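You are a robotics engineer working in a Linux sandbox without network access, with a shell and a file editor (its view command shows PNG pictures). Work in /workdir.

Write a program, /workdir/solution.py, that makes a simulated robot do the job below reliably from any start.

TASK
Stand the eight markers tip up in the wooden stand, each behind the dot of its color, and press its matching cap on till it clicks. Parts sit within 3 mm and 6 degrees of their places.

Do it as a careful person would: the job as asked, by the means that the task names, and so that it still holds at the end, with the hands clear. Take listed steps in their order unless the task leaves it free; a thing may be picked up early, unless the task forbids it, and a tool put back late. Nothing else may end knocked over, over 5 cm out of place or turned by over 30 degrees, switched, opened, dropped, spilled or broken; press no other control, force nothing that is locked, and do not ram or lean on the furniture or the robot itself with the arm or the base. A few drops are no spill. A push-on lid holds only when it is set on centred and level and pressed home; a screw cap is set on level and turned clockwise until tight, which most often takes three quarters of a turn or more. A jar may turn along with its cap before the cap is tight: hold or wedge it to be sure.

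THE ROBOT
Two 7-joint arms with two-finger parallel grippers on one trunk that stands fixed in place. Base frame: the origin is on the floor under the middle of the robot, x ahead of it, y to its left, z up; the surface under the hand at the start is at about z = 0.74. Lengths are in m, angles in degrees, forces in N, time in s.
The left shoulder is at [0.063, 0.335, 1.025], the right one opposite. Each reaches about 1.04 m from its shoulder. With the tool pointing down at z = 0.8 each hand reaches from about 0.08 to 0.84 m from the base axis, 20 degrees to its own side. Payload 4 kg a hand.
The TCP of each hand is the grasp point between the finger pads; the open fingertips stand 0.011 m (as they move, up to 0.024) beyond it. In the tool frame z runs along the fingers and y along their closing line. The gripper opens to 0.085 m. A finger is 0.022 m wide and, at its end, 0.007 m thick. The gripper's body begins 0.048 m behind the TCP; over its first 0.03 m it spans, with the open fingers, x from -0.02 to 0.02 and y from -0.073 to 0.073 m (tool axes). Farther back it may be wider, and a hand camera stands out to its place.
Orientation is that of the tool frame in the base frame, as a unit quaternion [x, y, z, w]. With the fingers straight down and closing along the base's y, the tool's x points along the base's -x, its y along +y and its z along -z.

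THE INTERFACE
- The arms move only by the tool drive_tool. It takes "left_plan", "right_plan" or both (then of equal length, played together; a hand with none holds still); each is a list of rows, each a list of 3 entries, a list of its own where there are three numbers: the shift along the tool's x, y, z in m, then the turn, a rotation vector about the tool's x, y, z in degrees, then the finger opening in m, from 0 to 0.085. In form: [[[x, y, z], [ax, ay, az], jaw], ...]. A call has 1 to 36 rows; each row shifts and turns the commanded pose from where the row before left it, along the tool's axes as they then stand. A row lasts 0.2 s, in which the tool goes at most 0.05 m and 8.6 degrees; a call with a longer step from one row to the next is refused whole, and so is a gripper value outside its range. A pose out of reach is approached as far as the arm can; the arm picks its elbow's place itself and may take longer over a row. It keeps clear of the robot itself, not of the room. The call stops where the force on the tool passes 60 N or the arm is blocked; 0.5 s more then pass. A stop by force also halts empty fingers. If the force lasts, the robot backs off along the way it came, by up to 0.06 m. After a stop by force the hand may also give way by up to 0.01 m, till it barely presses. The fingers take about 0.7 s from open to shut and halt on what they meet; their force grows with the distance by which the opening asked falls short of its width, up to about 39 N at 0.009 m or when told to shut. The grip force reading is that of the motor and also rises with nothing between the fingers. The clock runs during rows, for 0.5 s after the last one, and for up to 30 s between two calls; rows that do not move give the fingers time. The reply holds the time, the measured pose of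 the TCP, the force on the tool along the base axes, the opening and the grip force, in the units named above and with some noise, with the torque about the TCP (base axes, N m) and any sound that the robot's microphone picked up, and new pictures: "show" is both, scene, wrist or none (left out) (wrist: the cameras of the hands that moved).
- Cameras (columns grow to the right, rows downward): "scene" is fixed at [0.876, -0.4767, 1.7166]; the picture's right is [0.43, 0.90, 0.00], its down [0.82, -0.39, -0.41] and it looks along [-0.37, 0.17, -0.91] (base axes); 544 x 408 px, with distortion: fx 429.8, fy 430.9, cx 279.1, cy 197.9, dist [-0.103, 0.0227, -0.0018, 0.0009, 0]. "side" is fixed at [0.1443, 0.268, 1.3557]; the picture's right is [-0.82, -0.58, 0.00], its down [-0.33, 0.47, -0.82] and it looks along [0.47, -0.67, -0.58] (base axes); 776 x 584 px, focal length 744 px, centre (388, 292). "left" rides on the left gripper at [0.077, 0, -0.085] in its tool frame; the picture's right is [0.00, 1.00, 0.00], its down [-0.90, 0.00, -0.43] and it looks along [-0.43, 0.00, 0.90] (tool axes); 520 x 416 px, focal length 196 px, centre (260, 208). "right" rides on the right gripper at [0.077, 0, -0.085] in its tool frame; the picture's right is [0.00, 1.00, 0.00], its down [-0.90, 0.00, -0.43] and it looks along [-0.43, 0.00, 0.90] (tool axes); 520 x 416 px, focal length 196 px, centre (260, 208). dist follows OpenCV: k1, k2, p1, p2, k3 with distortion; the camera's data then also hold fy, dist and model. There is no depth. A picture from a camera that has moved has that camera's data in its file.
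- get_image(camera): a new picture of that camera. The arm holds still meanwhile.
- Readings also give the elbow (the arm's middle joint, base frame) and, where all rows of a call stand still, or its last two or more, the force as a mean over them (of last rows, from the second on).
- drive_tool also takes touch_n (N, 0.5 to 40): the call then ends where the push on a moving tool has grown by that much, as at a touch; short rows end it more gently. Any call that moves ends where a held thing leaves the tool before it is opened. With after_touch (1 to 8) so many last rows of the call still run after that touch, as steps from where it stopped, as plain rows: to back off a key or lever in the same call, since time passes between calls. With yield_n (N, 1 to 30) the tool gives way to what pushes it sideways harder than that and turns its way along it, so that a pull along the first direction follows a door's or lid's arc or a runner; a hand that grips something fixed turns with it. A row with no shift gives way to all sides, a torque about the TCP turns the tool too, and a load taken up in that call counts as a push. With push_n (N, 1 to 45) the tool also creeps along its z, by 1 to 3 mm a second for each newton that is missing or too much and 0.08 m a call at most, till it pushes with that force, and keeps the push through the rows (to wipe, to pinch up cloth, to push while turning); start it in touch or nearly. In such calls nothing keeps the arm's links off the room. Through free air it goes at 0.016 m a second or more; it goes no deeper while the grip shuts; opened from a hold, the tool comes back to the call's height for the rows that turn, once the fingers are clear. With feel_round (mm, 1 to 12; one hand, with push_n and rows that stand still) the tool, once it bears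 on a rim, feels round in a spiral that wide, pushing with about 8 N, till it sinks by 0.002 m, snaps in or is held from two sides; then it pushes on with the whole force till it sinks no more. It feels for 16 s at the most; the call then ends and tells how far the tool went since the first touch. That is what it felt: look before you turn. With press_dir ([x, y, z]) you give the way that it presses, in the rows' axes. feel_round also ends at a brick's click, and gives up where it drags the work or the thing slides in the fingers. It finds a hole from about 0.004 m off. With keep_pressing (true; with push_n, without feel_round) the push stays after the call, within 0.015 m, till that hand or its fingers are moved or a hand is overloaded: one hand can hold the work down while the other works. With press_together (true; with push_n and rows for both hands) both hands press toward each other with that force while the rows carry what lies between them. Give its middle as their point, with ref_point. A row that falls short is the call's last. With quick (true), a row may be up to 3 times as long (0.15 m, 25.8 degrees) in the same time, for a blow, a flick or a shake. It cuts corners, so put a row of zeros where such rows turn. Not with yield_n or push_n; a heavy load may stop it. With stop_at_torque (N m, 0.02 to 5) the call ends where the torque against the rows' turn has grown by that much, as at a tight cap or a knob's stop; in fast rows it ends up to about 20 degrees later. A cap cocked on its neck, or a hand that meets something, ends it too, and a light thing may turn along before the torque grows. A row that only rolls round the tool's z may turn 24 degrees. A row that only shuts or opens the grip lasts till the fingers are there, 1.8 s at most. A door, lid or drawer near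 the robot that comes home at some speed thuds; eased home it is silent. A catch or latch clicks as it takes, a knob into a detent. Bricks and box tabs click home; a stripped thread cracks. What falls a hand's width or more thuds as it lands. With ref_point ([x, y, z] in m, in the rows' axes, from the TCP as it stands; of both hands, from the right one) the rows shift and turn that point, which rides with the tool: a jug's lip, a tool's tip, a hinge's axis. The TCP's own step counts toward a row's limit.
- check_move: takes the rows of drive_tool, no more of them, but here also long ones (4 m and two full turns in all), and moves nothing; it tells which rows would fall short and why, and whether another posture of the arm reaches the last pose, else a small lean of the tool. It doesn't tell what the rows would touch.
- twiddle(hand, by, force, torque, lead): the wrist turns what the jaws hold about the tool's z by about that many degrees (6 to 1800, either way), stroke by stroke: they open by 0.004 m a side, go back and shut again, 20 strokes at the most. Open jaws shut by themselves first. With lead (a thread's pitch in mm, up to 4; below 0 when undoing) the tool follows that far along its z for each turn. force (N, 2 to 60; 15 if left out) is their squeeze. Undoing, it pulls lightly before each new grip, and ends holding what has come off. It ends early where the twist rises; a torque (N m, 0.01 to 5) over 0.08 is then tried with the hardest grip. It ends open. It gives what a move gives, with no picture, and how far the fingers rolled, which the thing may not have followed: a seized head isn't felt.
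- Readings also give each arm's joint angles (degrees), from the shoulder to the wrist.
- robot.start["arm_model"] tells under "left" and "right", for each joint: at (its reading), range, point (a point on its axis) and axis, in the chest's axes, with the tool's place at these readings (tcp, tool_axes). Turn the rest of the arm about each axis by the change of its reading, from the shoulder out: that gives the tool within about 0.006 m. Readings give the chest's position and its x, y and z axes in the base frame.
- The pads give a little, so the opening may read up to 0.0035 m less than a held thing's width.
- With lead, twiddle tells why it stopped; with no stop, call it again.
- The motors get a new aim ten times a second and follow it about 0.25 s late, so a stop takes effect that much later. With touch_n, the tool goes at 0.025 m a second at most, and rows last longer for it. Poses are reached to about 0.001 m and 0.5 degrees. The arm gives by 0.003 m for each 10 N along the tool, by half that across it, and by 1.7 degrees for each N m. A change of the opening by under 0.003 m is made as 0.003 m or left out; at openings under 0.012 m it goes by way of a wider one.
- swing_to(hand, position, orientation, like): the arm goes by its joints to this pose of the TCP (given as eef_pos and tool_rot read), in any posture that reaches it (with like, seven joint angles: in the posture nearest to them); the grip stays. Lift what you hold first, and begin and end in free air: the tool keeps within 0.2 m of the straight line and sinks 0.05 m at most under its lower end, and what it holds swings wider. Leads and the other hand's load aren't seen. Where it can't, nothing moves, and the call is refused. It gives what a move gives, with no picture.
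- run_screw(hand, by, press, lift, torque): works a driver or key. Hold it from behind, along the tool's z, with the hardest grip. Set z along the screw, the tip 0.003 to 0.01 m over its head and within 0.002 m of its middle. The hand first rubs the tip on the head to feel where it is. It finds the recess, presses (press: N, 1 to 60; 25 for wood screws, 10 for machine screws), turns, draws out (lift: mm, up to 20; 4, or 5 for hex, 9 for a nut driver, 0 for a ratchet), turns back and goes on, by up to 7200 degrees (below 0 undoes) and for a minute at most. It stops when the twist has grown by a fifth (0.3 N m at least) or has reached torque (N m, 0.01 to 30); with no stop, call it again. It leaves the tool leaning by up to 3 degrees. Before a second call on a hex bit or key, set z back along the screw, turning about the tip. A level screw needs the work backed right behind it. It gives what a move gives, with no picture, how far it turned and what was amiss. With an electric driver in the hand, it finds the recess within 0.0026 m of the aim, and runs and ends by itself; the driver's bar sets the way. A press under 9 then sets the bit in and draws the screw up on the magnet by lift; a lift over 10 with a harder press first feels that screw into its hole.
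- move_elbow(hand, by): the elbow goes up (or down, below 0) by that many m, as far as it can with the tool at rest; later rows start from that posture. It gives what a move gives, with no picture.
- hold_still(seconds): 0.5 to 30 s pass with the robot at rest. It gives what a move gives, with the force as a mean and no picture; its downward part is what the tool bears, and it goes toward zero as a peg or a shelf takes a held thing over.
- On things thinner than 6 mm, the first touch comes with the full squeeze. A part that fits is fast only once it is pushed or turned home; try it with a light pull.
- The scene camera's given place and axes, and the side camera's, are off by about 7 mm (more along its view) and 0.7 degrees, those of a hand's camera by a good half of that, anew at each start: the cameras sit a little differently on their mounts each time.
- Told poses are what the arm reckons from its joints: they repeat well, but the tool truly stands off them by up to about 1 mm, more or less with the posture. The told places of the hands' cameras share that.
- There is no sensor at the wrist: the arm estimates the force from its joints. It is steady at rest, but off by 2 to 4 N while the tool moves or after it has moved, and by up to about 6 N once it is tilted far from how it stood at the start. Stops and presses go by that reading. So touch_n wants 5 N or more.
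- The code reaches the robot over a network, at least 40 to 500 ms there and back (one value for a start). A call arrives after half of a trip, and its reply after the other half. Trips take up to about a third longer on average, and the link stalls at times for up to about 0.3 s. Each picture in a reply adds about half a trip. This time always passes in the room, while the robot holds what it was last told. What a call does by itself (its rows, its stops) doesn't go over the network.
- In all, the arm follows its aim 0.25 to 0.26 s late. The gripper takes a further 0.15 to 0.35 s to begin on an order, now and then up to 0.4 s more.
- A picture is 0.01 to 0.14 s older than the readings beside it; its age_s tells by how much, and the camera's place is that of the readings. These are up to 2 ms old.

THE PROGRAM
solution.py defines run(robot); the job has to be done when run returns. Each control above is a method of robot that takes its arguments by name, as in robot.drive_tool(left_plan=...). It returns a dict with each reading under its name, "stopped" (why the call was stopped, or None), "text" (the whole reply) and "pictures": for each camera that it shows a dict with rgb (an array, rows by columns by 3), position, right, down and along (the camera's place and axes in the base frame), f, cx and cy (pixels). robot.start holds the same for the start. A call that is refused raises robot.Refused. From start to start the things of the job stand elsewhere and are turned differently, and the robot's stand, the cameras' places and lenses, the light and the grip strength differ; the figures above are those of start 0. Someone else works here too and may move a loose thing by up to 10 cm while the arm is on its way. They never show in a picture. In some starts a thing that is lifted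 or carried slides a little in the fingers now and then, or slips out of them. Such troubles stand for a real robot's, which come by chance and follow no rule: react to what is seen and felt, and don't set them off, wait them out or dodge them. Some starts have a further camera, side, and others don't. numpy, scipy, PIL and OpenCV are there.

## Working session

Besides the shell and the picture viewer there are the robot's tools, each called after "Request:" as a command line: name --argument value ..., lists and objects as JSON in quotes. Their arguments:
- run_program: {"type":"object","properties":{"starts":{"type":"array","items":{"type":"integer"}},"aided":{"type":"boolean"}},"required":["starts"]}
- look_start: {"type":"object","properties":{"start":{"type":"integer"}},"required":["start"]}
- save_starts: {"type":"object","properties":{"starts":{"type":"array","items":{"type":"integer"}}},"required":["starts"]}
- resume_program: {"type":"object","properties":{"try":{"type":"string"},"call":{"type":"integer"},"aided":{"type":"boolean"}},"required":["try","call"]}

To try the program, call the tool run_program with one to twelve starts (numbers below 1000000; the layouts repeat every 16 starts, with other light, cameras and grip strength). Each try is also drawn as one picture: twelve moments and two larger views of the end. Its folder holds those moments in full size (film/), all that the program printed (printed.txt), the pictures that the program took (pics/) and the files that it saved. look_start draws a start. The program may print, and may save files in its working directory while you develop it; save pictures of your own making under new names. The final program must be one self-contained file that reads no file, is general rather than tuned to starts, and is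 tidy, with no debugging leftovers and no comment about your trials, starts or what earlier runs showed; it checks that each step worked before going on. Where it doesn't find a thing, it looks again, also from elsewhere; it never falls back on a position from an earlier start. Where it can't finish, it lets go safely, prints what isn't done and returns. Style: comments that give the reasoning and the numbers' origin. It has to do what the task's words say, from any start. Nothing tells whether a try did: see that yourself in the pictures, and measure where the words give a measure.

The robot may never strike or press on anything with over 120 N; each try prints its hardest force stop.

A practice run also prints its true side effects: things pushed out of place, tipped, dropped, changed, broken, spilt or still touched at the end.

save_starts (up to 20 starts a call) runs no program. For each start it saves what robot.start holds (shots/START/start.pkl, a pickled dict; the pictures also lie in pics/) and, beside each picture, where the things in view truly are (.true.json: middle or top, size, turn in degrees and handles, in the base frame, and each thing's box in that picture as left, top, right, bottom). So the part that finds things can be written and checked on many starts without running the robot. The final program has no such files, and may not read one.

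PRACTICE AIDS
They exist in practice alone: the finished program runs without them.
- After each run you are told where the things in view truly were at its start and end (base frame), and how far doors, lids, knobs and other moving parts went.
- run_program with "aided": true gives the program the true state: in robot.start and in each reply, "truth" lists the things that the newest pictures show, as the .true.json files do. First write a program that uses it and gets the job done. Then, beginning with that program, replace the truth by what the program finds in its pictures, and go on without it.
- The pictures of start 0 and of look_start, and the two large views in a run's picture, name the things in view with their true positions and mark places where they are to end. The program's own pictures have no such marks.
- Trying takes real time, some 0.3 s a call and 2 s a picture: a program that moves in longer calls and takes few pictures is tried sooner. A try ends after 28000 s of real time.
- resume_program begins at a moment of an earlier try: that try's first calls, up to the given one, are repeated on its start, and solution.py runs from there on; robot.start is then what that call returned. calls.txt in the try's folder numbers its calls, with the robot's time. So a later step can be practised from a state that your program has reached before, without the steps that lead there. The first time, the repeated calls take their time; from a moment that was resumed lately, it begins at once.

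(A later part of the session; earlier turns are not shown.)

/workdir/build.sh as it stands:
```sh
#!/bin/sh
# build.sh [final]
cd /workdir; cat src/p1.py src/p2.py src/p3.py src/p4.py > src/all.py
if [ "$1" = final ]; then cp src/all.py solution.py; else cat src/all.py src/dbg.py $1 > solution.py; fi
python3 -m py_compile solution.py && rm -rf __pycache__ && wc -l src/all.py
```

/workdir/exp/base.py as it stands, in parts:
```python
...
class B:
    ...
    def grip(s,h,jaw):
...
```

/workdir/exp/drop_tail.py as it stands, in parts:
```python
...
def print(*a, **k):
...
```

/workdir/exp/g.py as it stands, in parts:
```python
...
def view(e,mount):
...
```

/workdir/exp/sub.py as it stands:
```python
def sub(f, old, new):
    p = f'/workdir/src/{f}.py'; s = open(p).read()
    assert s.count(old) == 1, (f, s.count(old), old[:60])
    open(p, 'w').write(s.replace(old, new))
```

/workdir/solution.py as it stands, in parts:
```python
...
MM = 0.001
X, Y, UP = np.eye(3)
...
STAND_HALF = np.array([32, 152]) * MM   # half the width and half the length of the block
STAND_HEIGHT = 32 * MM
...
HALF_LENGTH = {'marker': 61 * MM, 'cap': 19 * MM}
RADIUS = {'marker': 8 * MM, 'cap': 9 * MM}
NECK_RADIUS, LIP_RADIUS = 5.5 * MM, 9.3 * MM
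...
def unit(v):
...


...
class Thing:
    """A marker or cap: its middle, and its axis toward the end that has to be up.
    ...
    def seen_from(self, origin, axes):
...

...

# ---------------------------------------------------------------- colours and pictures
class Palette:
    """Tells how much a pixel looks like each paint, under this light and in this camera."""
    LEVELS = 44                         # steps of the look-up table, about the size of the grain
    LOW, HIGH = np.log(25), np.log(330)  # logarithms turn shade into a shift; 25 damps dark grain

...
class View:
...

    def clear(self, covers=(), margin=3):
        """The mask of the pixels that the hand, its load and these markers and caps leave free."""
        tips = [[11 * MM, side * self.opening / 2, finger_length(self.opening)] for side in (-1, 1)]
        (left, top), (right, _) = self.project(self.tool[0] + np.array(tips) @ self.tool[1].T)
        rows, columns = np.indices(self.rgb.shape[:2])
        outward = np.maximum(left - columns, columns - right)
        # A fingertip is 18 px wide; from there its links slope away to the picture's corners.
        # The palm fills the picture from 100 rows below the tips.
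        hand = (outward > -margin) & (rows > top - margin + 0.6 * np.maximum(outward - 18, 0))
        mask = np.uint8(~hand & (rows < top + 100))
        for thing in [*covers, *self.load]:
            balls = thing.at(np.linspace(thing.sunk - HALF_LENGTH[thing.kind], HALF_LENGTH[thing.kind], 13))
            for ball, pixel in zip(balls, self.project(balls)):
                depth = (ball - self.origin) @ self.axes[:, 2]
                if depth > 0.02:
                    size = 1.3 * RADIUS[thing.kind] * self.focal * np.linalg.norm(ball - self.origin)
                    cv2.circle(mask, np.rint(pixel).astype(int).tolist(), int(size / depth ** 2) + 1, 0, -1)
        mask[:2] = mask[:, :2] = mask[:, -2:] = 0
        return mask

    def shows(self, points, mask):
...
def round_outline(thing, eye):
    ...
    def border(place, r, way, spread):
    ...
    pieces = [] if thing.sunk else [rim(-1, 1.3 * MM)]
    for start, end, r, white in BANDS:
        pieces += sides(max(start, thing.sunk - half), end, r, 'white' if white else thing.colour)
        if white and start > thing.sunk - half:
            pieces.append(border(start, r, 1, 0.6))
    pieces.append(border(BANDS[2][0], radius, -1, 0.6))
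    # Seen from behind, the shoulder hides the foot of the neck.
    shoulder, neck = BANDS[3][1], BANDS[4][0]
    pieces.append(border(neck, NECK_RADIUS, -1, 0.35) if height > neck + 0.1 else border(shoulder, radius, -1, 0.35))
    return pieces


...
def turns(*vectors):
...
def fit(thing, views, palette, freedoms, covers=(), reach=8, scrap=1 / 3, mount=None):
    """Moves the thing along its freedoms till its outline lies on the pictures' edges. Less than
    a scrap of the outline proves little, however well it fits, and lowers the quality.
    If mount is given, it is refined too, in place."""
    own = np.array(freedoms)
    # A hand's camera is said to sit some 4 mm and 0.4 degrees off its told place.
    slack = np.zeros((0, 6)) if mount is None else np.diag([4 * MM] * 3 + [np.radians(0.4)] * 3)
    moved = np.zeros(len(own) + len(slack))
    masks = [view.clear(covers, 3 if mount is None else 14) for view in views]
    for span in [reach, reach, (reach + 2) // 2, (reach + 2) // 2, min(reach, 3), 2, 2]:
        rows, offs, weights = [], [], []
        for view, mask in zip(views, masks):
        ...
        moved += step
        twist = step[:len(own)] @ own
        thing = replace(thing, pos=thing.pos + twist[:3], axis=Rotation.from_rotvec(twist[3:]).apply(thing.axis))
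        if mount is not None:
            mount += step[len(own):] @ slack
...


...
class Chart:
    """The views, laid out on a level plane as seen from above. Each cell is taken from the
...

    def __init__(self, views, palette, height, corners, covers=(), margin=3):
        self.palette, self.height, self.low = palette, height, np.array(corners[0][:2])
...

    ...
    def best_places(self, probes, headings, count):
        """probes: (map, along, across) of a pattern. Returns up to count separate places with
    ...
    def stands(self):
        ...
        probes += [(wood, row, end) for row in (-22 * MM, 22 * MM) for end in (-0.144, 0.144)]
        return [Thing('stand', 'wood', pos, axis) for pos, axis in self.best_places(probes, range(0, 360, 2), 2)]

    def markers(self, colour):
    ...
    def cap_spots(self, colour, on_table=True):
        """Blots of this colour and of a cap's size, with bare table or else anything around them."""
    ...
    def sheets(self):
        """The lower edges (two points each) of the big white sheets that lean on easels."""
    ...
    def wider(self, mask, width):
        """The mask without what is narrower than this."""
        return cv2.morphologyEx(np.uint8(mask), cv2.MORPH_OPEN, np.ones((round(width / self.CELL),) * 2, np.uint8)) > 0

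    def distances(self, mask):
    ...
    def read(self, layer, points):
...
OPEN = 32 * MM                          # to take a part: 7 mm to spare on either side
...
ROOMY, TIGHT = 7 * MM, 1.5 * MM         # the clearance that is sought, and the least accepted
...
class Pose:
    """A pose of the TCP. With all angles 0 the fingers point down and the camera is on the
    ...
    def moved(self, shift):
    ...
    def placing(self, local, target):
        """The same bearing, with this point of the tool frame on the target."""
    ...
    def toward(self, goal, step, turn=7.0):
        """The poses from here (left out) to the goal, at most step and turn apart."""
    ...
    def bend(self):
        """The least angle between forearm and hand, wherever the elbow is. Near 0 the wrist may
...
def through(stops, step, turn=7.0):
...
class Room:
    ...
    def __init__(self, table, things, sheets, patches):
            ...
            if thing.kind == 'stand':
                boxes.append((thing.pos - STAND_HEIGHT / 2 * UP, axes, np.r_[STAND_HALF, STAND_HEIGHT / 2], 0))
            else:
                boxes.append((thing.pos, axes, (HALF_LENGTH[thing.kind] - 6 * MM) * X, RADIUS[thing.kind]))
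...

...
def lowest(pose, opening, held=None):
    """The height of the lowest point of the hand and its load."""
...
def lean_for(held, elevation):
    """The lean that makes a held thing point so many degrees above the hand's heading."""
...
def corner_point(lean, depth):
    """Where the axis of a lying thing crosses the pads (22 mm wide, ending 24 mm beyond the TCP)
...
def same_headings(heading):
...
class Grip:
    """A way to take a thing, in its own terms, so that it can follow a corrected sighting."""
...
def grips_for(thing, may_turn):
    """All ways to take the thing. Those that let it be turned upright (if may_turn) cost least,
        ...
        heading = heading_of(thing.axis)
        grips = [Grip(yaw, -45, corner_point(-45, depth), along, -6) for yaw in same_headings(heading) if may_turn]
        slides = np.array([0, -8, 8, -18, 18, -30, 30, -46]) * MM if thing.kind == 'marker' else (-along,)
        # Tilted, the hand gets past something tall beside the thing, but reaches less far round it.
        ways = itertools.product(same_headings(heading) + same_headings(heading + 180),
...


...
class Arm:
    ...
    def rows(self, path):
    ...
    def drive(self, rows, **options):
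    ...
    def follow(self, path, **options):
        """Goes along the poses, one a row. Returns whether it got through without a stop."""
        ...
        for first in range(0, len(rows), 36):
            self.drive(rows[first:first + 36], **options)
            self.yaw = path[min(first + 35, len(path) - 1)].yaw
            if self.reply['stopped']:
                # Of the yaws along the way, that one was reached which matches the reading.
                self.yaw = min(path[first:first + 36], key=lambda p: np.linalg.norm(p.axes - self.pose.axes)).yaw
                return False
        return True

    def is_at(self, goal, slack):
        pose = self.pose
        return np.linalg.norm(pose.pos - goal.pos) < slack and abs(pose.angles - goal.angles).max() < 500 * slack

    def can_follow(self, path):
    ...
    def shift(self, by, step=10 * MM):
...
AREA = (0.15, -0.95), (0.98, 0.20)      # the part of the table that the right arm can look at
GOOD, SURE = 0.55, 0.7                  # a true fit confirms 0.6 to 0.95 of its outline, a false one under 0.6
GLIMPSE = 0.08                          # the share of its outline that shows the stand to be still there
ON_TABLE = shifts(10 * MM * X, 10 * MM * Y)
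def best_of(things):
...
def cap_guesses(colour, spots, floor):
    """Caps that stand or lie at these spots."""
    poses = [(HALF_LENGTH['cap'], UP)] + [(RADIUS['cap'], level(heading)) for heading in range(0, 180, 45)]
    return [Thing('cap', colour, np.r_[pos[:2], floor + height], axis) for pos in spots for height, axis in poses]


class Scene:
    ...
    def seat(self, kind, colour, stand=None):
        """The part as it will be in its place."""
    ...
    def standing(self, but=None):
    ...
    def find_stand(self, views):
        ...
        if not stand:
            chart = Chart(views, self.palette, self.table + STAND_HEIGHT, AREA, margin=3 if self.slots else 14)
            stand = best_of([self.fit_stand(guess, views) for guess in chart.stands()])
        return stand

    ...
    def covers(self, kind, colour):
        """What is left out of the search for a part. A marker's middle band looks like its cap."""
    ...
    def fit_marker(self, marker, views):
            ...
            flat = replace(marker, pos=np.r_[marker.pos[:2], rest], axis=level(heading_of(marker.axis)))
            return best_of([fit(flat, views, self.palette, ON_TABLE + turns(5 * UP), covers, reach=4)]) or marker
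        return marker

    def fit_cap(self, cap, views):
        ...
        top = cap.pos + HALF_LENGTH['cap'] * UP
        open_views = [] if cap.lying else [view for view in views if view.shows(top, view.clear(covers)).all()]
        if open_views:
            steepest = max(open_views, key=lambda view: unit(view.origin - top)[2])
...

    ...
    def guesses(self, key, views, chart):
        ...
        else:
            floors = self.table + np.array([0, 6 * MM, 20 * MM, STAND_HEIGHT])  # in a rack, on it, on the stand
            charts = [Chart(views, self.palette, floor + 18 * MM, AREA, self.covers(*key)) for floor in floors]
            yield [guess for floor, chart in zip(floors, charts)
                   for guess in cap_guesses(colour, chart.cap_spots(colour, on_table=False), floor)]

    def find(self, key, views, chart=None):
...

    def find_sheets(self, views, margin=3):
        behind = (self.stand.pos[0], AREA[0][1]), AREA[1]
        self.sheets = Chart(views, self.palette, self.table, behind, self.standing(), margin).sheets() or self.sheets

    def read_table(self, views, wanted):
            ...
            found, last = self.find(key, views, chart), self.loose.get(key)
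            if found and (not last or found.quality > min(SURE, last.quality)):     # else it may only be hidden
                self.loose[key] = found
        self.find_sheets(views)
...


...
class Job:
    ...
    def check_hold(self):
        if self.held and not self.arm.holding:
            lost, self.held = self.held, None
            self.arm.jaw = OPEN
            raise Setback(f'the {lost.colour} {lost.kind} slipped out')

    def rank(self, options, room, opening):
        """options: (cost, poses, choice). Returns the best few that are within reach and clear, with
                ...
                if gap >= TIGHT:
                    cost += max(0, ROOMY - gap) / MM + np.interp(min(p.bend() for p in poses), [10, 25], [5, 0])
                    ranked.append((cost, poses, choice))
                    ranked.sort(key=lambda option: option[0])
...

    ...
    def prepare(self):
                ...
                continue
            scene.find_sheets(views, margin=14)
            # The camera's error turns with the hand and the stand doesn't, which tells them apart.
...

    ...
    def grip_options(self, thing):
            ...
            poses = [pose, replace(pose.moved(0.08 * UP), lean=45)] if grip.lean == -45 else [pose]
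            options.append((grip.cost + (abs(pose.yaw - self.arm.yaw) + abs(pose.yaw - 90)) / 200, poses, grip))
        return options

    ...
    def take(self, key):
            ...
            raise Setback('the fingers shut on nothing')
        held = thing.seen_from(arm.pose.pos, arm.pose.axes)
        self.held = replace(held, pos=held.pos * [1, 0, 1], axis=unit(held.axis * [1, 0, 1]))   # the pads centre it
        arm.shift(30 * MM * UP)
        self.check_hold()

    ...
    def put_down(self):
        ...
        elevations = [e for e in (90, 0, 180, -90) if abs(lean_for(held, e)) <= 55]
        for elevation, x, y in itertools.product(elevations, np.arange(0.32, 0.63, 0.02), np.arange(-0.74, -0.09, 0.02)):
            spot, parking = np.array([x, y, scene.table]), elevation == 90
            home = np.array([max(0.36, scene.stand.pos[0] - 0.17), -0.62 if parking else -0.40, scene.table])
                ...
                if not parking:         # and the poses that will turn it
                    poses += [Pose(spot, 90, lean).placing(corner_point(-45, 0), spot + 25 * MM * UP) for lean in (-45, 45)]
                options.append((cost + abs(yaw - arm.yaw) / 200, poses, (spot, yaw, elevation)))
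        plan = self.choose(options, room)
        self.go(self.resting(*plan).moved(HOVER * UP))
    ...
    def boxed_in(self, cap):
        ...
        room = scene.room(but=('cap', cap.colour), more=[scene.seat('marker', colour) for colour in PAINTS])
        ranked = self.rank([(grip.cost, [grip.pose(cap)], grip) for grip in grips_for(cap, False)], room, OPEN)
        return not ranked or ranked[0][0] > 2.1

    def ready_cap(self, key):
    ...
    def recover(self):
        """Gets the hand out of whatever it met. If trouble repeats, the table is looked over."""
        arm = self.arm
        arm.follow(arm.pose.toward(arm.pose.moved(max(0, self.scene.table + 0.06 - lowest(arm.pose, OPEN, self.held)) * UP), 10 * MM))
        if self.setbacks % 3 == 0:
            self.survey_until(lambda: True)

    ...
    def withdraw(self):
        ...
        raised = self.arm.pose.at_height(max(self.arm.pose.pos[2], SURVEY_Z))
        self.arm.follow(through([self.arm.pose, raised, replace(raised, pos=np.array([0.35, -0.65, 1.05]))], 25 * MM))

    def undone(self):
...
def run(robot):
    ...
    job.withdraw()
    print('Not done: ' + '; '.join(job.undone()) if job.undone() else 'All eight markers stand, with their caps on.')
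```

```bash
cd /workdir && cp -r src src_019 && python3 - <<'E'
exec(open('/workdir/exp/sub.py').read())
sub('p1', """    pieces.append(border(neck, NECK_RADIUS, -1, 0.35) if height > neck + 0.1 else border(shoulder, radius, -1, 0.35))
    return pieces
""", """    place, r = (neck, NECK_RADIUS) if height > neck + 0.1 else (shoulder, radius)
    return pieces + [border(place, r, -1, 0.35)]
""")
sub('p1', """        twist = step[:len(own)] @ own
        thing = replace(thing, pos=thing.pos + twist[:3], axis=Rotation.from_rotvec(twist[3:]).apply(thing.axis))
""", """        shift, turn = np.split(step[:len(own)] @ own, 2)
        thing = replace(thing, pos=thing.pos + shift, axis=Rotation.from_rotvec(turn).apply(thing.axis))
""")
sub('p1', """        return [Thing('stand', 'wood', pos, axis) for pos, axis in self.best_places(probes, range(0, 360, 2), 2)]
""", """        return [Thing('stand', 'wood', *place) for place in self.best_places(probes, range(0, 360, 2), 2)]
""")
sub('p1', """        return cv2.morphologyEx(np.uint8(mask), cv2.MORPH_OPEN, np.ones((round(width / self.CELL),) * 2, np.uint8)) > 0
""", """        square = np.ones((round(width / self.CELL),) * 2, np.uint8)
        return cv2.morphologyEx(np.uint8(mask), cv2.MORPH_OPEN, square) > 0
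""")
sub('p2', """                boxes.append((thing.pos - STAND_HEIGHT / 2 * UP, axes, np.r_[STAND_HALF, STAND_HEIGHT / 2], 0))
""", """                half = np.r_[STAND_HALF, STAND_HEIGHT / 2]
                boxes.append((thing.pos - half[2] * UP, axes, half, 0))
""")
sub('p2', """        grips = [Grip(yaw, -45, corner_point(-45, depth), along, -6) for yaw in same_headings(heading) if may_turn]
""", """        grips = [Grip(yaw, -45, corner_point(-45, depth), along, -6)
                 for yaw in same_headings(heading) if may_turn]
""")
sub('p2', """            self.drive(rows[first:first + 36], **options)
            self.yaw = path[min(first + 35, len(path) - 1)].yaw
            if self.reply['stopped']:
                # Of the yaws along the way, that one was reached which matches the reading.
                self.yaw = min(path[first:first + 36], key=lambda p: np.linalg.norm(p.axes - self.pose.axes)).yaw
                return False
""", """            self.drive(rows[first:first + 36], **options)
            stretch = path[first:first + 36]
            self.yaw = stretch[-1].yaw
            if self.reply['stopped']:
                # Of the yaws along the way, that one was reached which matches the reading.
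                self.yaw = min(stretch, key=lambda p: np.linalg.norm(p.axes - self.pose.axes)).yaw
                return False
""")
sub('p2', """        pose = self.pose
        return np.linalg.norm(pose.pos - goal.pos) < slack and abs(pose.angles - goal.angles).max() < 500 * slack
""", """        \"\"\"Half a degree counts like a millimetre, as in the arm's stated accuracy.\"\"\"
        miss, twist = np.linalg.norm(self.pose.pos - goal.pos), abs(self.pose.angles - goal.angles).max()
        return max(miss, 2 * twist * MM) < slack
""")
sub('p3', """GOOD, SURE = 0.55, 0.7                  # a true fit confirms 0.6 to 0.95 of its outline, a false one under 0.6
""", """GOOD, SURE = 0.55, 0.7                  # shares of an outline: a true fit confirms over 0.6, a false one less
""")
sub('p3', """    return [Thing('cap', colour, np.r_[pos[:2], floor + height], axis) for pos in spots for height, axis in poses]
""", """    return [Thing('cap', colour, np.r_[spot[:2], floor + rise], axis)
            for spot in spots for rise, axis in poses]
""")
sub('p3', """            chart = Chart(views, self.palette, self.table + STAND_HEIGHT, AREA, margin=3 if self.slots else 14)
""", """            margin = MARGIN if self.slots else FIRST_MARGIN
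            chart = Chart(views, self.palette, self.table + STAND_HEIGHT, AREA, margin=margin)
""")
sub('p3', """            return best_of([fit(flat, views, self.palette, ON_TABLE + turns(5 * UP), covers, reach=4)]) or marker
""", """            flat = fit(flat, views, self.palette, ON_TABLE + turns(5 * UP), covers, reach=4)
            return flat if flat.quality > GOOD else marker
""")
sub('p3', """        open_views = [] if cap.lying else [view for view in views if view.shows(top, view.clear(covers)).all()]
""", """        open_views = [view for view in views if not cap.lying and view.shows(top, view.clear(covers)).all()]
""")
sub('p3', """            floors = self.table + np.array([0, 6 * MM, 20 * MM, STAND_HEIGHT])  # in a rack, on it, on the stand
            charts = [Chart(views, self.palette, floor + 18 * MM, AREA, self.covers(*key)) for floor in floors]
            yield [guess for floor, chart in zip(floors, charts)
                   for guess in cap_guesses(colour, chart.cap_spots(colour, on_table=False), floor)]
""", """            fallen = []                 # on the table, in a rack, on its markers or on the stand
            for floor in self.table + np.array([0, 6 * MM, 20 * MM, STAND_HEIGHT]):
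                chart = Chart(views, self.palette, floor + 18 * MM, AREA, self.covers(*key))
                fallen += cap_guesses(colour, chart.cap_spots(colour, on_table=False), floor)
            yield fallen
""")
sub('p3', """    def find_sheets(self, views, margin=3):
        behind = (self.stand.pos[0], AREA[0][1]), AREA[1]
        self.sheets = Chart(views, self.palette, self.table, behind, self.standing(), margin).sheets() or self.sheets
""", """    def find_sheets(self, views, margin=MARGIN):
        behind = (self.stand.pos[0], AREA[0][1]), AREA[1]
        chart = Chart(views, self.palette, self.table, behind, self.standing(), margin)
        self.sheets = chart.sheets() or self.sheets
""")
sub('p3', """            if found and (not last or found.quality > min(SURE, last.quality)):     # else it may only be hidden
""", """            if found and (not last or found.quality > min(SURE, last.quality)):     # else it may be hidden
""")
sub('p1', """    def clear(self, covers=(), margin=3):
""", """    def clear(self, covers=(), margin=MARGIN):
""")
sub('p1', """view.clear(covers, 3 if mount is None else 14) for""", """view.clear(covers, MARGIN if mount is None else FIRST_MARGIN) for""")
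sub('p1', """corners, covers=(), margin=3):""", """corners, covers=(), margin=MARGIN):""")
sub('p1', """# ---------------------------------------------------------------- colours and pictures
""", """# ---------------------------------------------------------------- colours and pictures
MARGIN, FIRST_MARGIN = 3, 14            # px left out round the fingers; more till the camera's error is known


""")
sub('p4', "scene.find_sheets(views, margin=14)", "scene.find_sheets(views, FIRST_MARGIN)")
sub('p4', """                    cost += max(0, ROOMY - gap) / MM + np.interp(min(p.bend() for p in poses), [10, 25], [5, 0])
""", """                    flip_risk = np.interp(min(pose.bend() for pose in poses), [10, 25], [5, 0])
                    cost += max(0, ROOMY - gap) / MM + flip_risk
""")
sub('p4', """            options.append((grip.cost + (abs(pose.yaw - self.arm.yaw) + abs(pose.yaw - 90)) / 200, poses, grip))
""", """            turning = abs(pose.yaw - self.arm.yaw) + abs(pose.yaw - 90)
            options.append((grip.cost + turning / 200, poses, grip))
""")
sub('p4', """        held = thing.seen_from(arm.pose.pos, arm.pose.axes)
        self.held = replace(held, pos=held.pos * [1, 0, 1], axis=unit(held.axis * [1, 0, 1]))   # the pads centre it
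""", """        held = thing.seen_from(arm.pose.pos, arm.pose.axes)     # but the pads have centred it between them
        self.held = replace(held, pos=held.pos * [1, 0, 1], axis=unit(held.axis * [1, 0, 1]))
""")
sub('p4', """        held = self.held
        height = RADIUS[held.kind] if elevation % 180 == 0 else HALF_LENGTH[held.kind]
        pose = Pose(spot, yaw, lean_for(held, elevation)).placing(held.pos, np.r_[spot[:2], self.scene.table + height])
        return pose.moved(max(0, self.scene.table + 1 * MM - lowest(pose, OPEN)) * UP)
""", """        held = self.held
        rise = RADIUS[held.kind] if elevation % 180 == 0 else HALF_LENGTH[held.kind]
        pose = Pose(spot, yaw, lean_for(held, elevation)).placing(held.pos, spot + rise * UP)
        return pose.moved(max(0, spot[2] + 1 * MM - lowest(pose, OPEN)) * UP)
""")
sub('p4', """        for elevation, x, y in itertools.product(elevations, np.arange(0.32, 0.63, 0.02), np.arange(-0.74, -0.09, 0.02)):
""", """        grid = np.arange(0.32, 0.63, 0.02), np.arange(-0.74, -0.09, 0.02)   # where the arm can lean both ways
        for elevation, x, y in itertools.product(elevations, *grid):
""")
sub('p4', """                    poses += [Pose(spot, 90, lean).placing(corner_point(-45, 0), spot + 25 * MM * UP) for lean in (-45, 45)]
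""", """                    poses += [Pose(spot, 90, lean).placing(corner_point(-45, 0), spot + 25 * MM * UP)
                              for lean in (-45, 45)]
""")
sub('p4', """        held = self.held
        return Pose(held.pos, yaw, lean_for(held, 90)).placing(held.pos, self.scene.seat(held.kind, held.colour).pos)
""", """        seat = self.scene.seat(self.held.kind, self.held.colour)
        return Pose(seat.pos, yaw, lean_for(self.held, 90)).placing(self.held.pos, seat.pos)
""")
sub('p4', """        ranked = self.rank([(grip.cost, [grip.pose(cap)], grip) for grip in grips_for(cap, False)], room, OPEN)
        return not ranked or ranked[0][0] > 2.1
""", """        options = [(grip.cost, [grip.pose(cap)], grip) for grip in grips_for(cap, False)]
        ranked = self.rank(options, room, OPEN)
        return not ranked or ranked[0][0] > 2.1         # the cost of a roomy grip that leans 20 degrees
""")
sub('p4', """        arm = self.arm
        arm.follow(arm.pose.toward(arm.pose.moved(max(0, self.scene.table + 0.06 - lowest(arm.pose, OPEN, self.held)) * UP), 10 * MM))
""", """        self.arm.shift(max(0, self.scene.table + 60 * MM - lowest(self.arm.pose, OPEN, self.held)) * UP)
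""")
sub('p4', """        self.arm.follow(through([self.arm.pose, raised, replace(raised, pos=np.array([0.35, -0.65, 1.05]))], 25 * MM))
""", """        aside = replace(raised, pos=np.array([0.35, -0.65, 1.05]))
        self.arm.follow(through([self.arm.pose, raised, aside], 25 * MM))
""")
sub('p4', """    print('Not done: ' + '; '.join(job.undone()) if job.undone() else 'All eight markers stand, with their caps on.')""",
"""    undone = job.undone()
    print('Not done: ' + '; '.join(undone) if undone else 'All eight markers stand, with their caps on.')""")
E
./build.sh final; awk 'length > 110 {print FNR": "$0}' solution.py; grep -n "margin" solution.py; grep -n "resting(" solution.py; grep -n "open(\|pickle\|truth\|import os" solution.py
```

```text
1560 src/all.py
186:    def clear(self, covers=(), margin=MARGIN):
194:        hand = (outward > -margin) & (rows > top - margin + 0.6 * np.maximum(outward - 18, 0))
368:    def __init__(self, views, palette, height, corners, covers=(), margin=MARGIN):
377:            steep *= view.sample(pixels, view.clear(covers, margin), cv2.INTER_NEAREST)
887:            margin = MARGIN if self.slots else FIRST_MARGIN
888:            chart = Chart(views, self.palette, self.table + STAND_HEIGHT, AREA, margin=margin)
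931:    def on_stand(self, points, margin=0.0):
932:        return (np.abs((points - self.stand.pos) @ plan_axes(self.stand.axis)) < STAND_HALF + margin).all(-1)
988:    def find_sheets(self, views, margin=MARGIN):
990:        chart = Chart(views, self.palette, self.table, behind, self.standing(), margin)
1314:    def resting(self, spot, yaw, elevation):
1339:                poses = [self.resting(spot, yaw, elevation)]
1345:        self.go(self.resting(*plan).moved(HOVER * UP))
1347:        goal = self.resting(*plan)
```

```bash
cd /workdir && md5sum solution.py && cp solution.py exp/final_020.py
```

```text
ee6dd4502f45ac46b96b57ceb5bdee8a  solution.py
```

Request:
run_program --starts '[200,201,202,203,204,205,206,207,208,209]'

```text
start 200: the program ran to its end; ended at 1200 s after 678 calls; force stops 0; side effects: none; picture: runs/020_start200/film.png
truly, at the start (base frame, m): marker stand middle [0.531, -0.352, 0.756], turned 85.0 degrees; red marker middle [0.593, -0.108, 0.76], turned -90.0 degrees; orange marker middle [0.593, -0.611, 0.76], turned -90.0 degrees; yellow marker middle [0.593, -0.014, 0.76], turned -90.0 degrees; green marker middle [0.593, -0.155, 0.76], turned -90.0 degrees; blue marker middle [0.593, -0.658, 0.76], turned -90.0 degrees; purple marker middle [0.593, -0.061, 0.76], turned -90.0 degrees; brown marker middle [0.593, -0.705, 0.76], turned -90.0 degrees; black marker middle [0.593, -0.564, 0.76], turned -90.0 degrees; red marker cap middle [0.608, -0.484, 0.759], turned -66.0 degrees; orange marker cap middle [0.614, -0.361, 0.749], turned -80.0 degrees; yellow marker cap middle [0.702, -0.345, 0.749], turned 94.0 degrees; green marker cap middle [0.683, -0.54, 0.759], turned -68.0 degrees; blue marker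 cap middle [0.741, -0.194, 0.759], turned -63.0 degrees; purple marker cap middle [0.688, -0.469, 0.749], turned -77.0 degrees; brown marker cap middle [0.638, -0.281, 0.759], turned -60.0 degrees
truly, at the end (base frame, m): marker stand middle [0.53, -0.352, 0.756], turned 86.0 degrees; red marker middle [0.512, -0.477, 0.807], turned -86.0 degrees; orange marker middle [0.516, -0.441, 0.807], turned -61.0 degrees; yellow marker middle [0.518, -0.405, 0.807], turned -33.0 degrees; green marker middle [0.521, -0.37, 0.807], turned -60.0 degrees; blue marker middle [0.523, -0.333, 0.807], turned -46.0 degrees; purple marker middle [0.527, -0.298, 0.807], turned -52.0 degrees; brown marker middle [0.529, -0.262, 0.807], turned -18.0 degrees; black marker middle [0.532, -0.226, 0.807], turned -18.0 degrees; red marker cap middle [0.512, -0.477, 0.86], turned -80.0 degrees; orange marker cap middle [0.516, -0.441, 0.86], turned -44.0 degrees; yellow marker cap middle [0.518, -0.405, 0.86], turned -104.0 degrees; green marker cap middle [0.521, -0.37, 0.86], turned -76.0 degrees; blue marker cap middle [0.523, -0.333, 0.86], turned -33.0 degrees; purple marker cap middle [0.527, -0.298, 0.86], turned -44.0 degrees; brown marker cap middle [0.529, -0.262, 0.86], turned -60.0 degrees
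All eight markers stand, with their caps on.

start 201: the program ran to its end; ended at 1174 s after 585 calls; force stops 0; side effects: none; picture: runs/020_start201/film.png
truly, at the start (base frame, m): marker stand middle [0.56, -0.408, 0.756], turned -88.0 degrees; red marker middle [0.643, -0.158, 0.76], turned -90.0 degrees; orange marker middle [0.643, -0.661, 0.76], turned -90.0 degrees; yellow marker middle [0.643, -0.064, 0.76], turned -90.0 degrees; green marker middle [0.643, -0.205, 0.76], turned -90.0 degrees; blue marker middle [0.643, -0.708, 0.76], turned -90.0 degrees; purple marker middle [0.643, -0.111, 0.76], turned -90.0 degrees; brown marker middle [0.643, -0.755, 0.76], turned -90.0 degrees; black marker middle [0.643, -0.614, 0.76], turned -90.0 degrees; red marker cap middle [0.728, -0.484, 0.759], turned -110.0 degrees; orange marker cap middle [0.67, -0.303, 0.759], turned -90.0 degrees; yellow marker cap middle [0.634, -0.362, 0.759], turned -89.0 degrees; green marker cap middle [0.668, -0.495, 0.759], turned -73.0 degrees; blue marker cap middle [0.749, -0.209, 0.759], turned -117.0 degrees; purple marker cap middle [0.634, -0.417, 0.759], turned -97.0 degrees; brown marker cap middle [0.709, -0.367, 0.759], turned -94.0 degrees
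truly, at the end (base frame, m): marker stand middle [0.56, -0.408, 0.756], turned -88.0 degrees; red marker middle [0.565, -0.283, 0.807], turned -56.0 degrees; orange marker middle [0.565, -0.318, 0.807], turned -20.0 degrees; yellow marker middle [0.567, -0.354, 0.807], turned -70.0 degrees; green marker middle [0.568, -0.39, 0.807], turned -35.0 degrees; blue marker middle [0.569, -0.426, 0.807], turned -34.0 degrees; purple marker middle [0.57, -0.462, 0.807], turned -32.0 degrees; brown marker middle [0.571, -0.498, 0.807], turned -33.0 degrees; black marker middle [0.572, -0.534, 0.807], turned -34.0 degrees; red marker cap middle [0.565, -0.283, 0.86], turned -109.0 degrees; orange marker cap middle [0.565, -0.318, 0.86], turned -105.0 degrees; yellow marker cap middle [0.567, -0.354, 0.86], turned -75.0 degrees; green marker cap middle [0.568, -0.39, 0.86], turned -73.0 degrees; blue marker cap middle [0.569, -0.426, 0.86], turned -133.0 degrees; purple marker cap middle [0.57, -0.462, 0.86], turned -81.0 degrees; brown marker cap middle [0.571, -0.498, 0.86], turned -107.0 degrees
All eight markers stand, with their caps on.

start 202: the program ran to its end; ended at 1151 s after 647 calls; force stops 0; side effects: none; picture: runs/020_start202/film.png
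truly, at the start (base frame, m): marker stand middle [0.519, -0.375, 0.756], turned -75.0 degrees; red marker middle [0.593, -0.108, 0.76], turned -90.0 degrees; orange marker middle [0.593, -0.611, 0.76], turned -90.0 degrees; yellow marker middle [0.593, -0.014, 0.76], turned -90.0 degrees; green marker middle [0.593, -0.155, 0.76], turned -90.0 degrees; blue marker middle [0.593, -0.658, 0.76], turned -90.0 degrees; purple marker middle [0.593, -0.061, 0.76], turned -90.0 degrees; brown marker middle [0.593, -0.705, 0.76], turned -90.0 degrees; black marker middle [0.593, -0.564, 0.76], turned -90.0 degrees; red marker cap middle [0.622, -0.329, 0.759], turned -91.0 degrees; orange marker cap middle [0.727, -0.217, 0.759], turned -89.0 degrees; yellow marker cap middle [0.72, -0.393, 0.749], turned 172.0 degrees; green marker cap middle [0.64, -0.423, 0.759], turned -119.0 degrees; blue marker cap middle [0.7, -0.169, 0.749], turned 143.0 degrees; purple marker cap middle [0.714, -0.447, 0.759], turned -110.0 degrees; brown marker cap middle [0.697, -0.282, 0.759], turned -105.0 degrees
truly, at the end (base frame, m): marker stand middle [0.519, -0.375, 0.756], turned -76.0 degrees; red marker middle [0.496, -0.251, 0.807], turned -29.0 degrees; orange marker middle [0.505, -0.285, 0.807], turned -19.0 degrees; yellow marker middle [0.514, -0.321, 0.807], turned -27.0 degrees; green marker middle [0.522, -0.356, 0.807], turned -48.0 degrees; blue marker middle [0.531, -0.391, 0.807], turned -42.0 degrees; purple marker middle [0.54, -0.425, 0.807], turned -72.0 degrees; brown marker middle [0.549, -0.46, 0.807], turned -33.0 degrees; black marker middle [0.558, -0.494, 0.807], turned -30.0 degrees; red marker cap middle [0.496, -0.251, 0.86], turned -105.0 degrees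; orange marker cap middle [0.505, -0.285, 0.86], turned -74.0 degrees; yellow marker cap middle [0.514, -0.321, 0.86], turned -78.0 degrees; green marker cap middle [0.522, -0.356, 0.86], turned -134.0 degrees; blue marker cap middle [0.531, -0.391, 0.86], turned -59.0 degrees; purple marker cap middle [0.54, -0.425, 0.86], turned -123.0 degrees; brown marker cap middle [0.549, -0.46, 0.86], turned -104.0 degrees
All eight markers stand, with their caps on.

start 203: the program ran to its end; ended at 1114 s after 712 calls; force stops 0; side effects: none; picture: runs/020_start203/film.png
truly, at the start (base frame, m): marker stand middle [0.522, -0.376, 0.756], turned -100.0 degrees; red marker middle [0.593, -0.108, 0.76], turned -90.0 degrees; orange marker middle [0.593, -0.611, 0.76], turned -90.0 degrees; yellow marker middle [0.593, -0.014, 0.76], turned -90.0 degrees; green marker middle [0.593, -0.155, 0.76], turned -90.0 degrees; blue marker middle [0.593, -0.658, 0.76], turned -90.0 degrees; purple marker middle [0.593, -0.061, 0.76], turned -90.0 degrees; brown marker middle [0.593, -0.705, 0.76], turned -90.0 degrees; black marker middle [0.593, -0.564, 0.76], turned -90.0 degrees; red marker cap middle [0.683, -0.437, 0.759], turned -81.0 degrees; orange marker cap middle [0.666, -0.207, 0.749], turned 111.0 degrees; yellow marker cap middle [0.611, -0.384, 0.749], turned -107.0 degrees; green marker cap middle [0.619, -0.463, 0.759], turned -83.0 degrees; blue marker cap middle [0.681, -0.143, 0.749], turned -26.0 degrees; purple marker cap middle [0.66, -0.528, 0.759], turned -64.0 degrees; brown marker cap middle [0.642, -0.295, 0.749], turned 34.0 degrees
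truly, at the end (base frame, m): marker stand middle [0.522, -0.376, 0.756], turned -100.0 degrees; red marker middle [0.552, -0.253, 0.807], turned -46.0 degrees; orange marker middle [0.546, -0.289, 0.807], turned -18.0 degrees; yellow marker middle [0.54, -0.324, 0.807], turned -20.0 degrees; green marker middle [0.533, -0.36, 0.807], turned -32.0 degrees; blue marker middle [0.527, -0.395, 0.807], turned -61.0 degrees; purple marker middle [0.52, -0.431, 0.807], turned -33.0 degrees; brown marker middle [0.514, -0.466, 0.807], turned -62.0 degrees; black marker middle [0.508, -0.502, 0.807], turned -34.0 degrees; red marker cap middle [0.552, -0.253, 0.86], turned -97.0 degrees; orange marker cap middle [0.546, -0.289, 0.86], turned -77.0 degrees; yellow marker cap middle [0.54, -0.324, 0.86], turned -73.0 degrees; green marker cap middle [0.533, -0.36, 0.86], turned -98.0 degrees; blue marker cap middle [0.527, -0.395, 0.86], turned -104.0 degrees; purple marker cap middle [0.52, -0.431, 0.86], turned -78.0 degrees; brown marker cap middle [0.514, -0.466, 0.86], turned -137.0 degrees
All eight markers stand, with their caps on.

start 204: the program ran to its end; ended at 913 s after 560 calls; force stops 0; side effects: none; picture: runs/020_start204/film.png
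truly, at the start (base frame, m): marker stand middle [0.543, -0.358, 0.756], turned -72.0 degrees; red marker middle [0.593, -0.108, 0.76], turned -90.0 degrees; orange marker middle [0.593, -0.611, 0.76], turned -90.0 degrees; yellow marker middle [0.593, -0.014, 0.76], turned -90.0 degrees; green marker middle [0.593, -0.155, 0.76], turned -90.0 degrees; blue marker middle [0.593, -0.658, 0.76], turned -90.0 degrees; purple marker middle [0.593, -0.061, 0.76], turned -90.0 degrees; brown marker middle [0.593, -0.705, 0.76], turned -90.0 degrees; black marker middle [0.593, -0.564, 0.76], turned -90.0 degrees; red marker cap middle [0.691, -0.423, 0.759], turned -111.0 degrees; orange marker cap middle [0.713, -0.277, 0.759], turned -91.0 degrees; yellow marker cap middle [0.727, -0.356, 0.759], turned -89.0 degrees; green marker cap middle [0.713, -0.488, 0.759], turned -69.0 degrees; blue marker cap middle [0.658, -0.202, 0.759], turned -90.0 degrees; purple marker cap middle [0.656, -0.511, 0.759], turned -58.0 degrees; brown marker cap middle [0.648, -0.304, 0.759], turned -116.0 degrees
truly, at the end (base frame, m): marker stand middle [0.543, -0.358, 0.756], turned -72.0 degrees; red marker middle [0.513, -0.235, 0.807], turned -34.0 degrees; orange marker middle [0.523, -0.27, 0.807], turned -48.0 degrees; yellow marker middle [0.535, -0.304, 0.807], turned -49.0 degrees; green marker middle [0.545, -0.338, 0.807], turned -40.0 degrees; blue marker middle [0.556, -0.372, 0.807], turned -33.0 degrees; purple marker middle [0.567, -0.407, 0.807], turned -33.0 degrees; brown marker middle [0.578, -0.442, 0.807], turned -61.0 degrees; black marker middle [0.589, -0.476, 0.807], turned -33.0 degrees; red marker cap middle [0.513, -0.235, 0.86], turned -126.0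 degrees; orange marker cap middle [0.523, -0.27, 0.86], turned -90.0 degrees; yellow marker cap middle [0.535, -0.304, 0.86], turned -101.0 degrees; green marker cap middle [0.545, -0.338, 0.86], turned -84.0 degrees; blue marker cap middle [0.556, -0.372, 0.86], turned -105.0 degrees; purple marker cap middle [0.567, -0.407, 0.86], turned -89.0 degrees; brown marker cap middle [0.578, -0.442, 0.86], turned -130.0 degrees
All eight markers stand, with their caps on.

start 205: the program ran to its end; ended at 949 s after 583 calls; force stops 0; side effects: none; picture: runs/020_start205/film.png
truly, at the start (base frame, m): marker stand middle [0.572, -0.362, 0.756], turned -101.0 degrees; red marker middle [0.593, -0.108, 0.76], turned -90.0 degrees; orange marker middle [0.593, -0.611, 0.76], turned -90.0 degrees; yellow marker middle [0.593, -0.014, 0.76], turned -90.0 degrees; green marker middle [0.593, -0.155, 0.76], turned -90.0 degrees; blue marker middle [0.593, -0.658, 0.76], turned -90.0 degrees; purple marker middle [0.593, -0.061, 0.76], turned -90.0 degrees; brown marker middle [0.593, -0.705, 0.76], turned -90.0 degrees; black marker middle [0.593, -0.564, 0.76], turned -90.0 degrees; red marker cap middle [0.676, -0.425, 0.759], turned -109.0 degrees; orange marker cap middle [0.679, -0.224, 0.759], turned -70.0 degrees; yellow marker cap middle [0.721, -0.394, 0.759], turned -100.0 degrees; green marker cap middle [0.739, -0.534, 0.759], turned -108.0 degrees; blue marker cap middle [0.746, -0.222, 0.759], turned -67.0 degrees; purple marker cap middle [0.679, -0.484, 0.749], turned -45.0 degrees; brown marker cap middle [0.673, -0.318, 0.759], turned -65.0 degrees
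truly, at the end (base frame, m): marker stand middle [0.572, -0.362, 0.756], turned -101.0 degrees; red marker middle [0.605, -0.239, 0.807], turned -51.0 degrees; orange marker middle [0.598, -0.275, 0.807], turned -48.0 degrees; yellow marker middle [0.591, -0.31, 0.807], turned -19.0 degrees; green marker middle [0.583, -0.346, 0.807], turned -68.0 degrees; blue marker middle [0.576, -0.381, 0.807], turned -34.0 degrees; purple marker middle [0.569, -0.416, 0.807], turned -33.0 degrees; brown marker middle [0.562, -0.452, 0.807], turned -38.0 degrees; black marker middle [0.555, -0.487, 0.807], turned -33.0 degrees; red marker cap middle [0.605, -0.239, 0.86], turned -125.0 degrees; orange marker cap middle [0.598, -0.275, 0.86], turned -74.0 degrees; yellow marker cap middle [0.591, -0.31, 0.86], turned -114.0 degrees; green marker cap middle [0.583, -0.346, 0.86], turned -153.0 degrees; blue marker cap middle [0.576, -0.381, 0.86], turned -81.0 degrees; purple marker cap middle [0.569, -0.416, 0.86], turned -77.0 degrees; brown marker cap middle [0.562, -0.452, 0.86], turned -66.0 degrees
All eight markers stand, with their caps on.

start 206: the program ran to its end; ended at 1137 s after 682 calls; force stops 0; side effects: none; picture: runs/020_start206/film.png
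truly, at the start (base frame, m): marker stand middle [0.56, -0.377, 0.756], turned 94.0 degrees; red marker middle [0.593, -0.108, 0.76], turned -90.0 degrees; orange marker middle [0.593, -0.611, 0.76], turned -90.0 degrees; yellow marker middle [0.593, -0.014, 0.76], turned -90.0 degrees; green marker middle [0.593, -0.155, 0.76], turned -90.0 degrees; blue marker middle [0.593, -0.658, 0.76], turned -90.0 degrees; purple marker middle [0.593, -0.061, 0.76], turned -90.0 degrees; brown marker middle [0.593, -0.705, 0.76], turned -90.0 degrees; black marker middle [0.593, -0.564, 0.76], turned -90.0 degrees; red marker cap middle [0.629, -0.453, 0.759], turned -98.0 degrees; orange marker cap middle [0.663, -0.226, 0.759], turned -126.0 degrees; yellow marker cap middle [0.673, -0.346, 0.759], turned -72.0 degrees; green marker cap middle [0.69, -0.584, 0.749], turned 171.0 degrees; blue marker cap middle [0.681, -0.159, 0.749], turned -7.0 degrees; purple marker cap middle [0.7, -0.434, 0.759], turned -110.0 degrees; brown marker cap middle [0.675, -0.299, 0.759], turned -118.0 degrees
truly, at the end (base frame, m): marker stand middle [0.561, -0.377, 0.756], turned 94.0 degrees; red marker middle [0.562, -0.504, 0.807], turned -33.0 degrees; orange marker middle [0.56, -0.468, 0.807], turned -61.0 degrees; yellow marker middle [0.556, -0.432, 0.807], turned -76.0 degrees; green marker middle [0.553, -0.396, 0.807], turned -33.0 degrees; blue marker middle [0.551, -0.36, 0.807], turned -65.0 degrees; purple marker middle [0.548, -0.324, 0.807], turned -61.0 degrees; brown marker middle [0.545, -0.288, 0.807], turned -19.0 degrees; black marker middle [0.543, -0.253, 0.807], turned -20.0 degrees; red marker cap middle [0.562, -0.504, 0.86], turned 168.0 degrees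; orange marker cap middle [0.56, -0.468, 0.86], turned -135.0 degrees; yellow marker cap middle [0.556, -0.432, 0.86], turned -12.0 degrees; green marker cap middle [0.554, -0.396, 0.861], turned -75.0 degrees; blue marker cap middle [0.551, -0.36, 0.86], turned -92.0 degrees; purple marker cap middle [0.548, -0.324, 0.86], turned -126.0 degrees; brown marker cap middle [0.545, -0.288, 0.86], turned -135.0 degrees
Not done: the green cap was not heard to click

start 207: the program ran to its end; ended at 993 s after 554 calls; force stops 0; side effects: none; picture: runs/020_start207/film.png
truly, at the start (base frame, m): marker stand middle [0.511, -0.358, 0.756], turned -107.0 degrees; red marker middle [0.593, -0.108, 0.76], turned -90.0 degrees; orange marker middle [0.593, -0.611, 0.76], turned -90.0 degrees; yellow marker middle [0.593, -0.014, 0.76], turned -90.0 degrees; green marker middle [0.593, -0.155, 0.76], turned -90.0 degrees; blue marker middle [0.593, -0.658, 0.76], turned -90.0 degrees; purple marker middle [0.593, -0.061, 0.76], turned -90.0 degrees; brown marker middle [0.593, -0.705, 0.76], turned -90.0 degrees; black marker middle [0.593, -0.564, 0.76], turned -90.0 degrees; red marker cap middle [0.627, -0.32, 0.759], turned -69.0 degrees; orange marker cap middle [0.678, -0.231, 0.759], turned -107.0 degrees; yellow marker cap middle [0.688, -0.424, 0.759], turned -103.0 degrees; green marker cap middle [0.614, -0.479, 0.759], turned -110.0 degrees; blue marker cap middle [0.714, -0.159, 0.759], turned -77.0 degrees; purple marker cap middle [0.635, -0.431, 0.759], turned -112.0 degrees; brown marker cap middle [0.701, -0.342, 0.759], turned -114.0 degrees
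truly, at the end (base frame, m): marker stand middle [0.433, -0.331, 0.756], turned -109.0 degrees; red marker middle [0.482, -0.214, 0.807], turned -4.0 degrees; orange marker middle [0.47, -0.248, 0.807], turned -4.0 degrees; yellow marker middle [0.459, -0.282, 0.807], turned -57.0 degrees; green marker middle [0.447, -0.317, 0.807], turned -72.0 degrees; blue marker middle [0.435, -0.351, 0.807], turned -21.0 degrees; purple marker middle [0.423, -0.384, 0.807], turned -77.0 degrees; brown marker middle [0.412, -0.418, 0.807], turned -98.0 degrees; black marker middle [0.4, -0.452, 0.807], turned -33.0 degrees; red marker cap middle [0.482, -0.214, 0.86], turned -84.0 degrees; orange marker cap middle [0.47, -0.248, 0.86], turned -122.0 degrees; yellow marker cap middle [0.459, -0.282, 0.86], turned -103.0 degrees; green marker cap middle [0.447, -0.317, 0.86], turned -125.0 degrees; blue marker cap middle [0.435, -0.351, 0.86], turned -76.0 degrees; purple marker cap middle [0.423, -0.384, 0.86], turned -112.0 degrees; brown marker cap middle [0.412, -0.418, 0.86], turned -113.0 degrees
green marker: it is not as it was
brown marker: it is not as it was
All eight markers stand, with their caps on.

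start 208: the program ran to its end; ended at 1424 s after 860 calls; force stops 0; side effects: none; picture: runs/020_start208/film.png
truly, at the start (base frame, m): marker stand middle [0.585, -0.375, 0.756], turned -88.0 degrees; red marker middle [0.593, -0.108, 0.76], turned -90.0 degrees; orange marker middle [0.593, -0.611, 0.76], turned -90.0 degrees; yellow marker middle [0.593, -0.014, 0.76], turned -90.0 degrees; green marker middle [0.593, -0.155, 0.76], turned -90.0 degrees; blue marker middle [0.593, -0.658, 0.76], turned -90.0 degrees; purple marker middle [0.593, -0.061, 0.76], turned -90.0 degrees; brown marker middle [0.593, -0.705, 0.76], turned -90.0 degrees; black marker middle [0.593, -0.564, 0.76], turned -90.0 degrees; red marker cap middle [0.719, -0.404, 0.749], turned 23.0 degrees; orange marker cap middle [0.722, -0.226, 0.759], turned -78.0 degrees; yellow marker cap middle [0.711, -0.346, 0.759], turned -92.0 degrees; green marker cap middle [0.724, -0.511, 0.759], turned -72.0 degrees; blue marker cap middle [0.705, -0.308, 0.759], turned -109.0 degrees; purple marker cap middle [0.667, -0.492, 0.749], turned 142.0 degrees; brown marker cap middle [0.683, -0.242, 0.759], turned -108.0 degrees
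truly, at the end (base frame, m): marker stand middle [0.585, -0.375, 0.756], turned -88.0 degrees; red marker middle [0.589, -0.249, 0.807], turned -66.0 degrees; orange marker middle [0.59, -0.285, 0.807], turned -65.0 degrees; yellow marker middle [0.591, -0.321, 0.807], turned -63.0 degrees; green marker middle [0.592, -0.356, 0.807], turned -58.0 degrees; blue marker middle [0.594, -0.393, 0.807], turned -34.0 degrees; purple marker middle [0.595, -0.429, 0.807], turned -66.0 degrees; brown marker middle [0.596, -0.464, 0.807], turned -61.0 degrees; black marker middle [0.597, -0.501, 0.807], turned -80.0 degrees; red marker cap middle [0.589, -0.249, 0.86], turned -149.0 degrees; orange marker cap middle [0.59, -0.285, 0.86], turned -77.0 degrees; yellow marker cap middle [0.591, -0.321, 0.86], turned -93.0 degrees; green marker cap middle [0.592, -0.356, 0.86], turned -87.0 degrees; blue marker cap middle [0.594, -0.393, 0.86], turned -133.0 degrees; purple marker cap middle [0.595, -0.429, 0.86], turned -40.0 degrees; brown marker cap middle [0.596, -0.464, 0.86], turned -136.0 degrees
red cap: the red cap slipped out
purple cap: the purple cap slipped out
black marker: the black marker slipped out
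red cap: the red cap slipped out
red cap: the red cap slipped out
red cap: the red cap slipped out
All eight markers stand, with their caps on.

start 209: the program ran to its end; ended at 1021 s after 593 calls; force stops 0; side effects: none; picture: runs/020_start209/film.png
truly, at the start (base frame, m): marker stand middle [0.594, -0.367, 0.756], turned -92.0 degrees; red marker middle [0.593, -0.108, 0.76], turned -90.0 degrees; orange marker middle [0.593, -0.611, 0.76], turned -90.0 degrees; yellow marker middle [0.593, -0.014, 0.76], turned -90.0 degrees; green marker middle [0.593, -0.155, 0.76], turned -90.0 degrees; blue marker middle [0.593, -0.658, 0.76], turned -90.0 degrees; purple marker middle [0.593, -0.061, 0.76], turned -90.0 degrees; brown marker middle [0.593, -0.705, 0.76], turned -90.0 degrees; black marker middle [0.593, -0.564, 0.76], turned -90.0 degrees; red marker cap middle [0.674, -0.441, 0.759], turned -98.0 degrees; orange marker cap middle [0.717, -0.269, 0.749], turned -144.0 degrees; yellow marker cap middle [0.72, -0.364, 0.759], turned -81.0 degrees; green marker cap middle [0.713, -0.465, 0.759], turned -81.0 degrees; blue marker cap middle [0.726, -0.172, 0.759], turned -72.0 degrees; purple marker cap middle [0.66, -0.512, 0.759], turned -83.0 degrees; brown marker cap middle [0.726, -0.318, 0.759], turned -113.0 degrees
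truly, at the end (base frame, m): marker stand middle [0.594, -0.366, 0.756], turned -92.0 degrees; red marker middle [0.606, -0.241, 0.807], turned -18.0 degrees; orange marker middle [0.605, -0.276, 0.807], turned -18.0 degrees; yellow marker middle [0.603, -0.313, 0.807], turned -49.0 degrees; green marker middle [0.603, -0.349, 0.807], turned -33.0 degrees; blue marker middle [0.602, -0.385, 0.807], turned -33.0 degrees; purple marker middle [0.601, -0.421, 0.807], turned -75.0 degrees; brown marker middle [0.6, -0.457, 0.807], turned -34.0 degrees; black marker middle [0.599, -0.493, 0.807], turned -34.0 degrees; red marker cap middle [0.606, -0.241, 0.86], turned -172.0 degrees; orange marker cap middle [0.605, -0.276, 0.86], turned -106.0 degrees; yellow marker cap middle [0.603, -0.313, 0.86], turned -80.0 degrees; green marker cap middle [0.603, -0.349, 0.86], turned -96.0 degrees; blue marker cap middle [0.602, -0.385, 0.86], turned -87.0 degrees; purple marker cap middle [0.601, -0.421, 0.86], turned -142.0 degrees; brown marker cap middle [0.6, -0.457, 0.86], turned -113.0 degrees
All eight markers stand, with their caps on.
```

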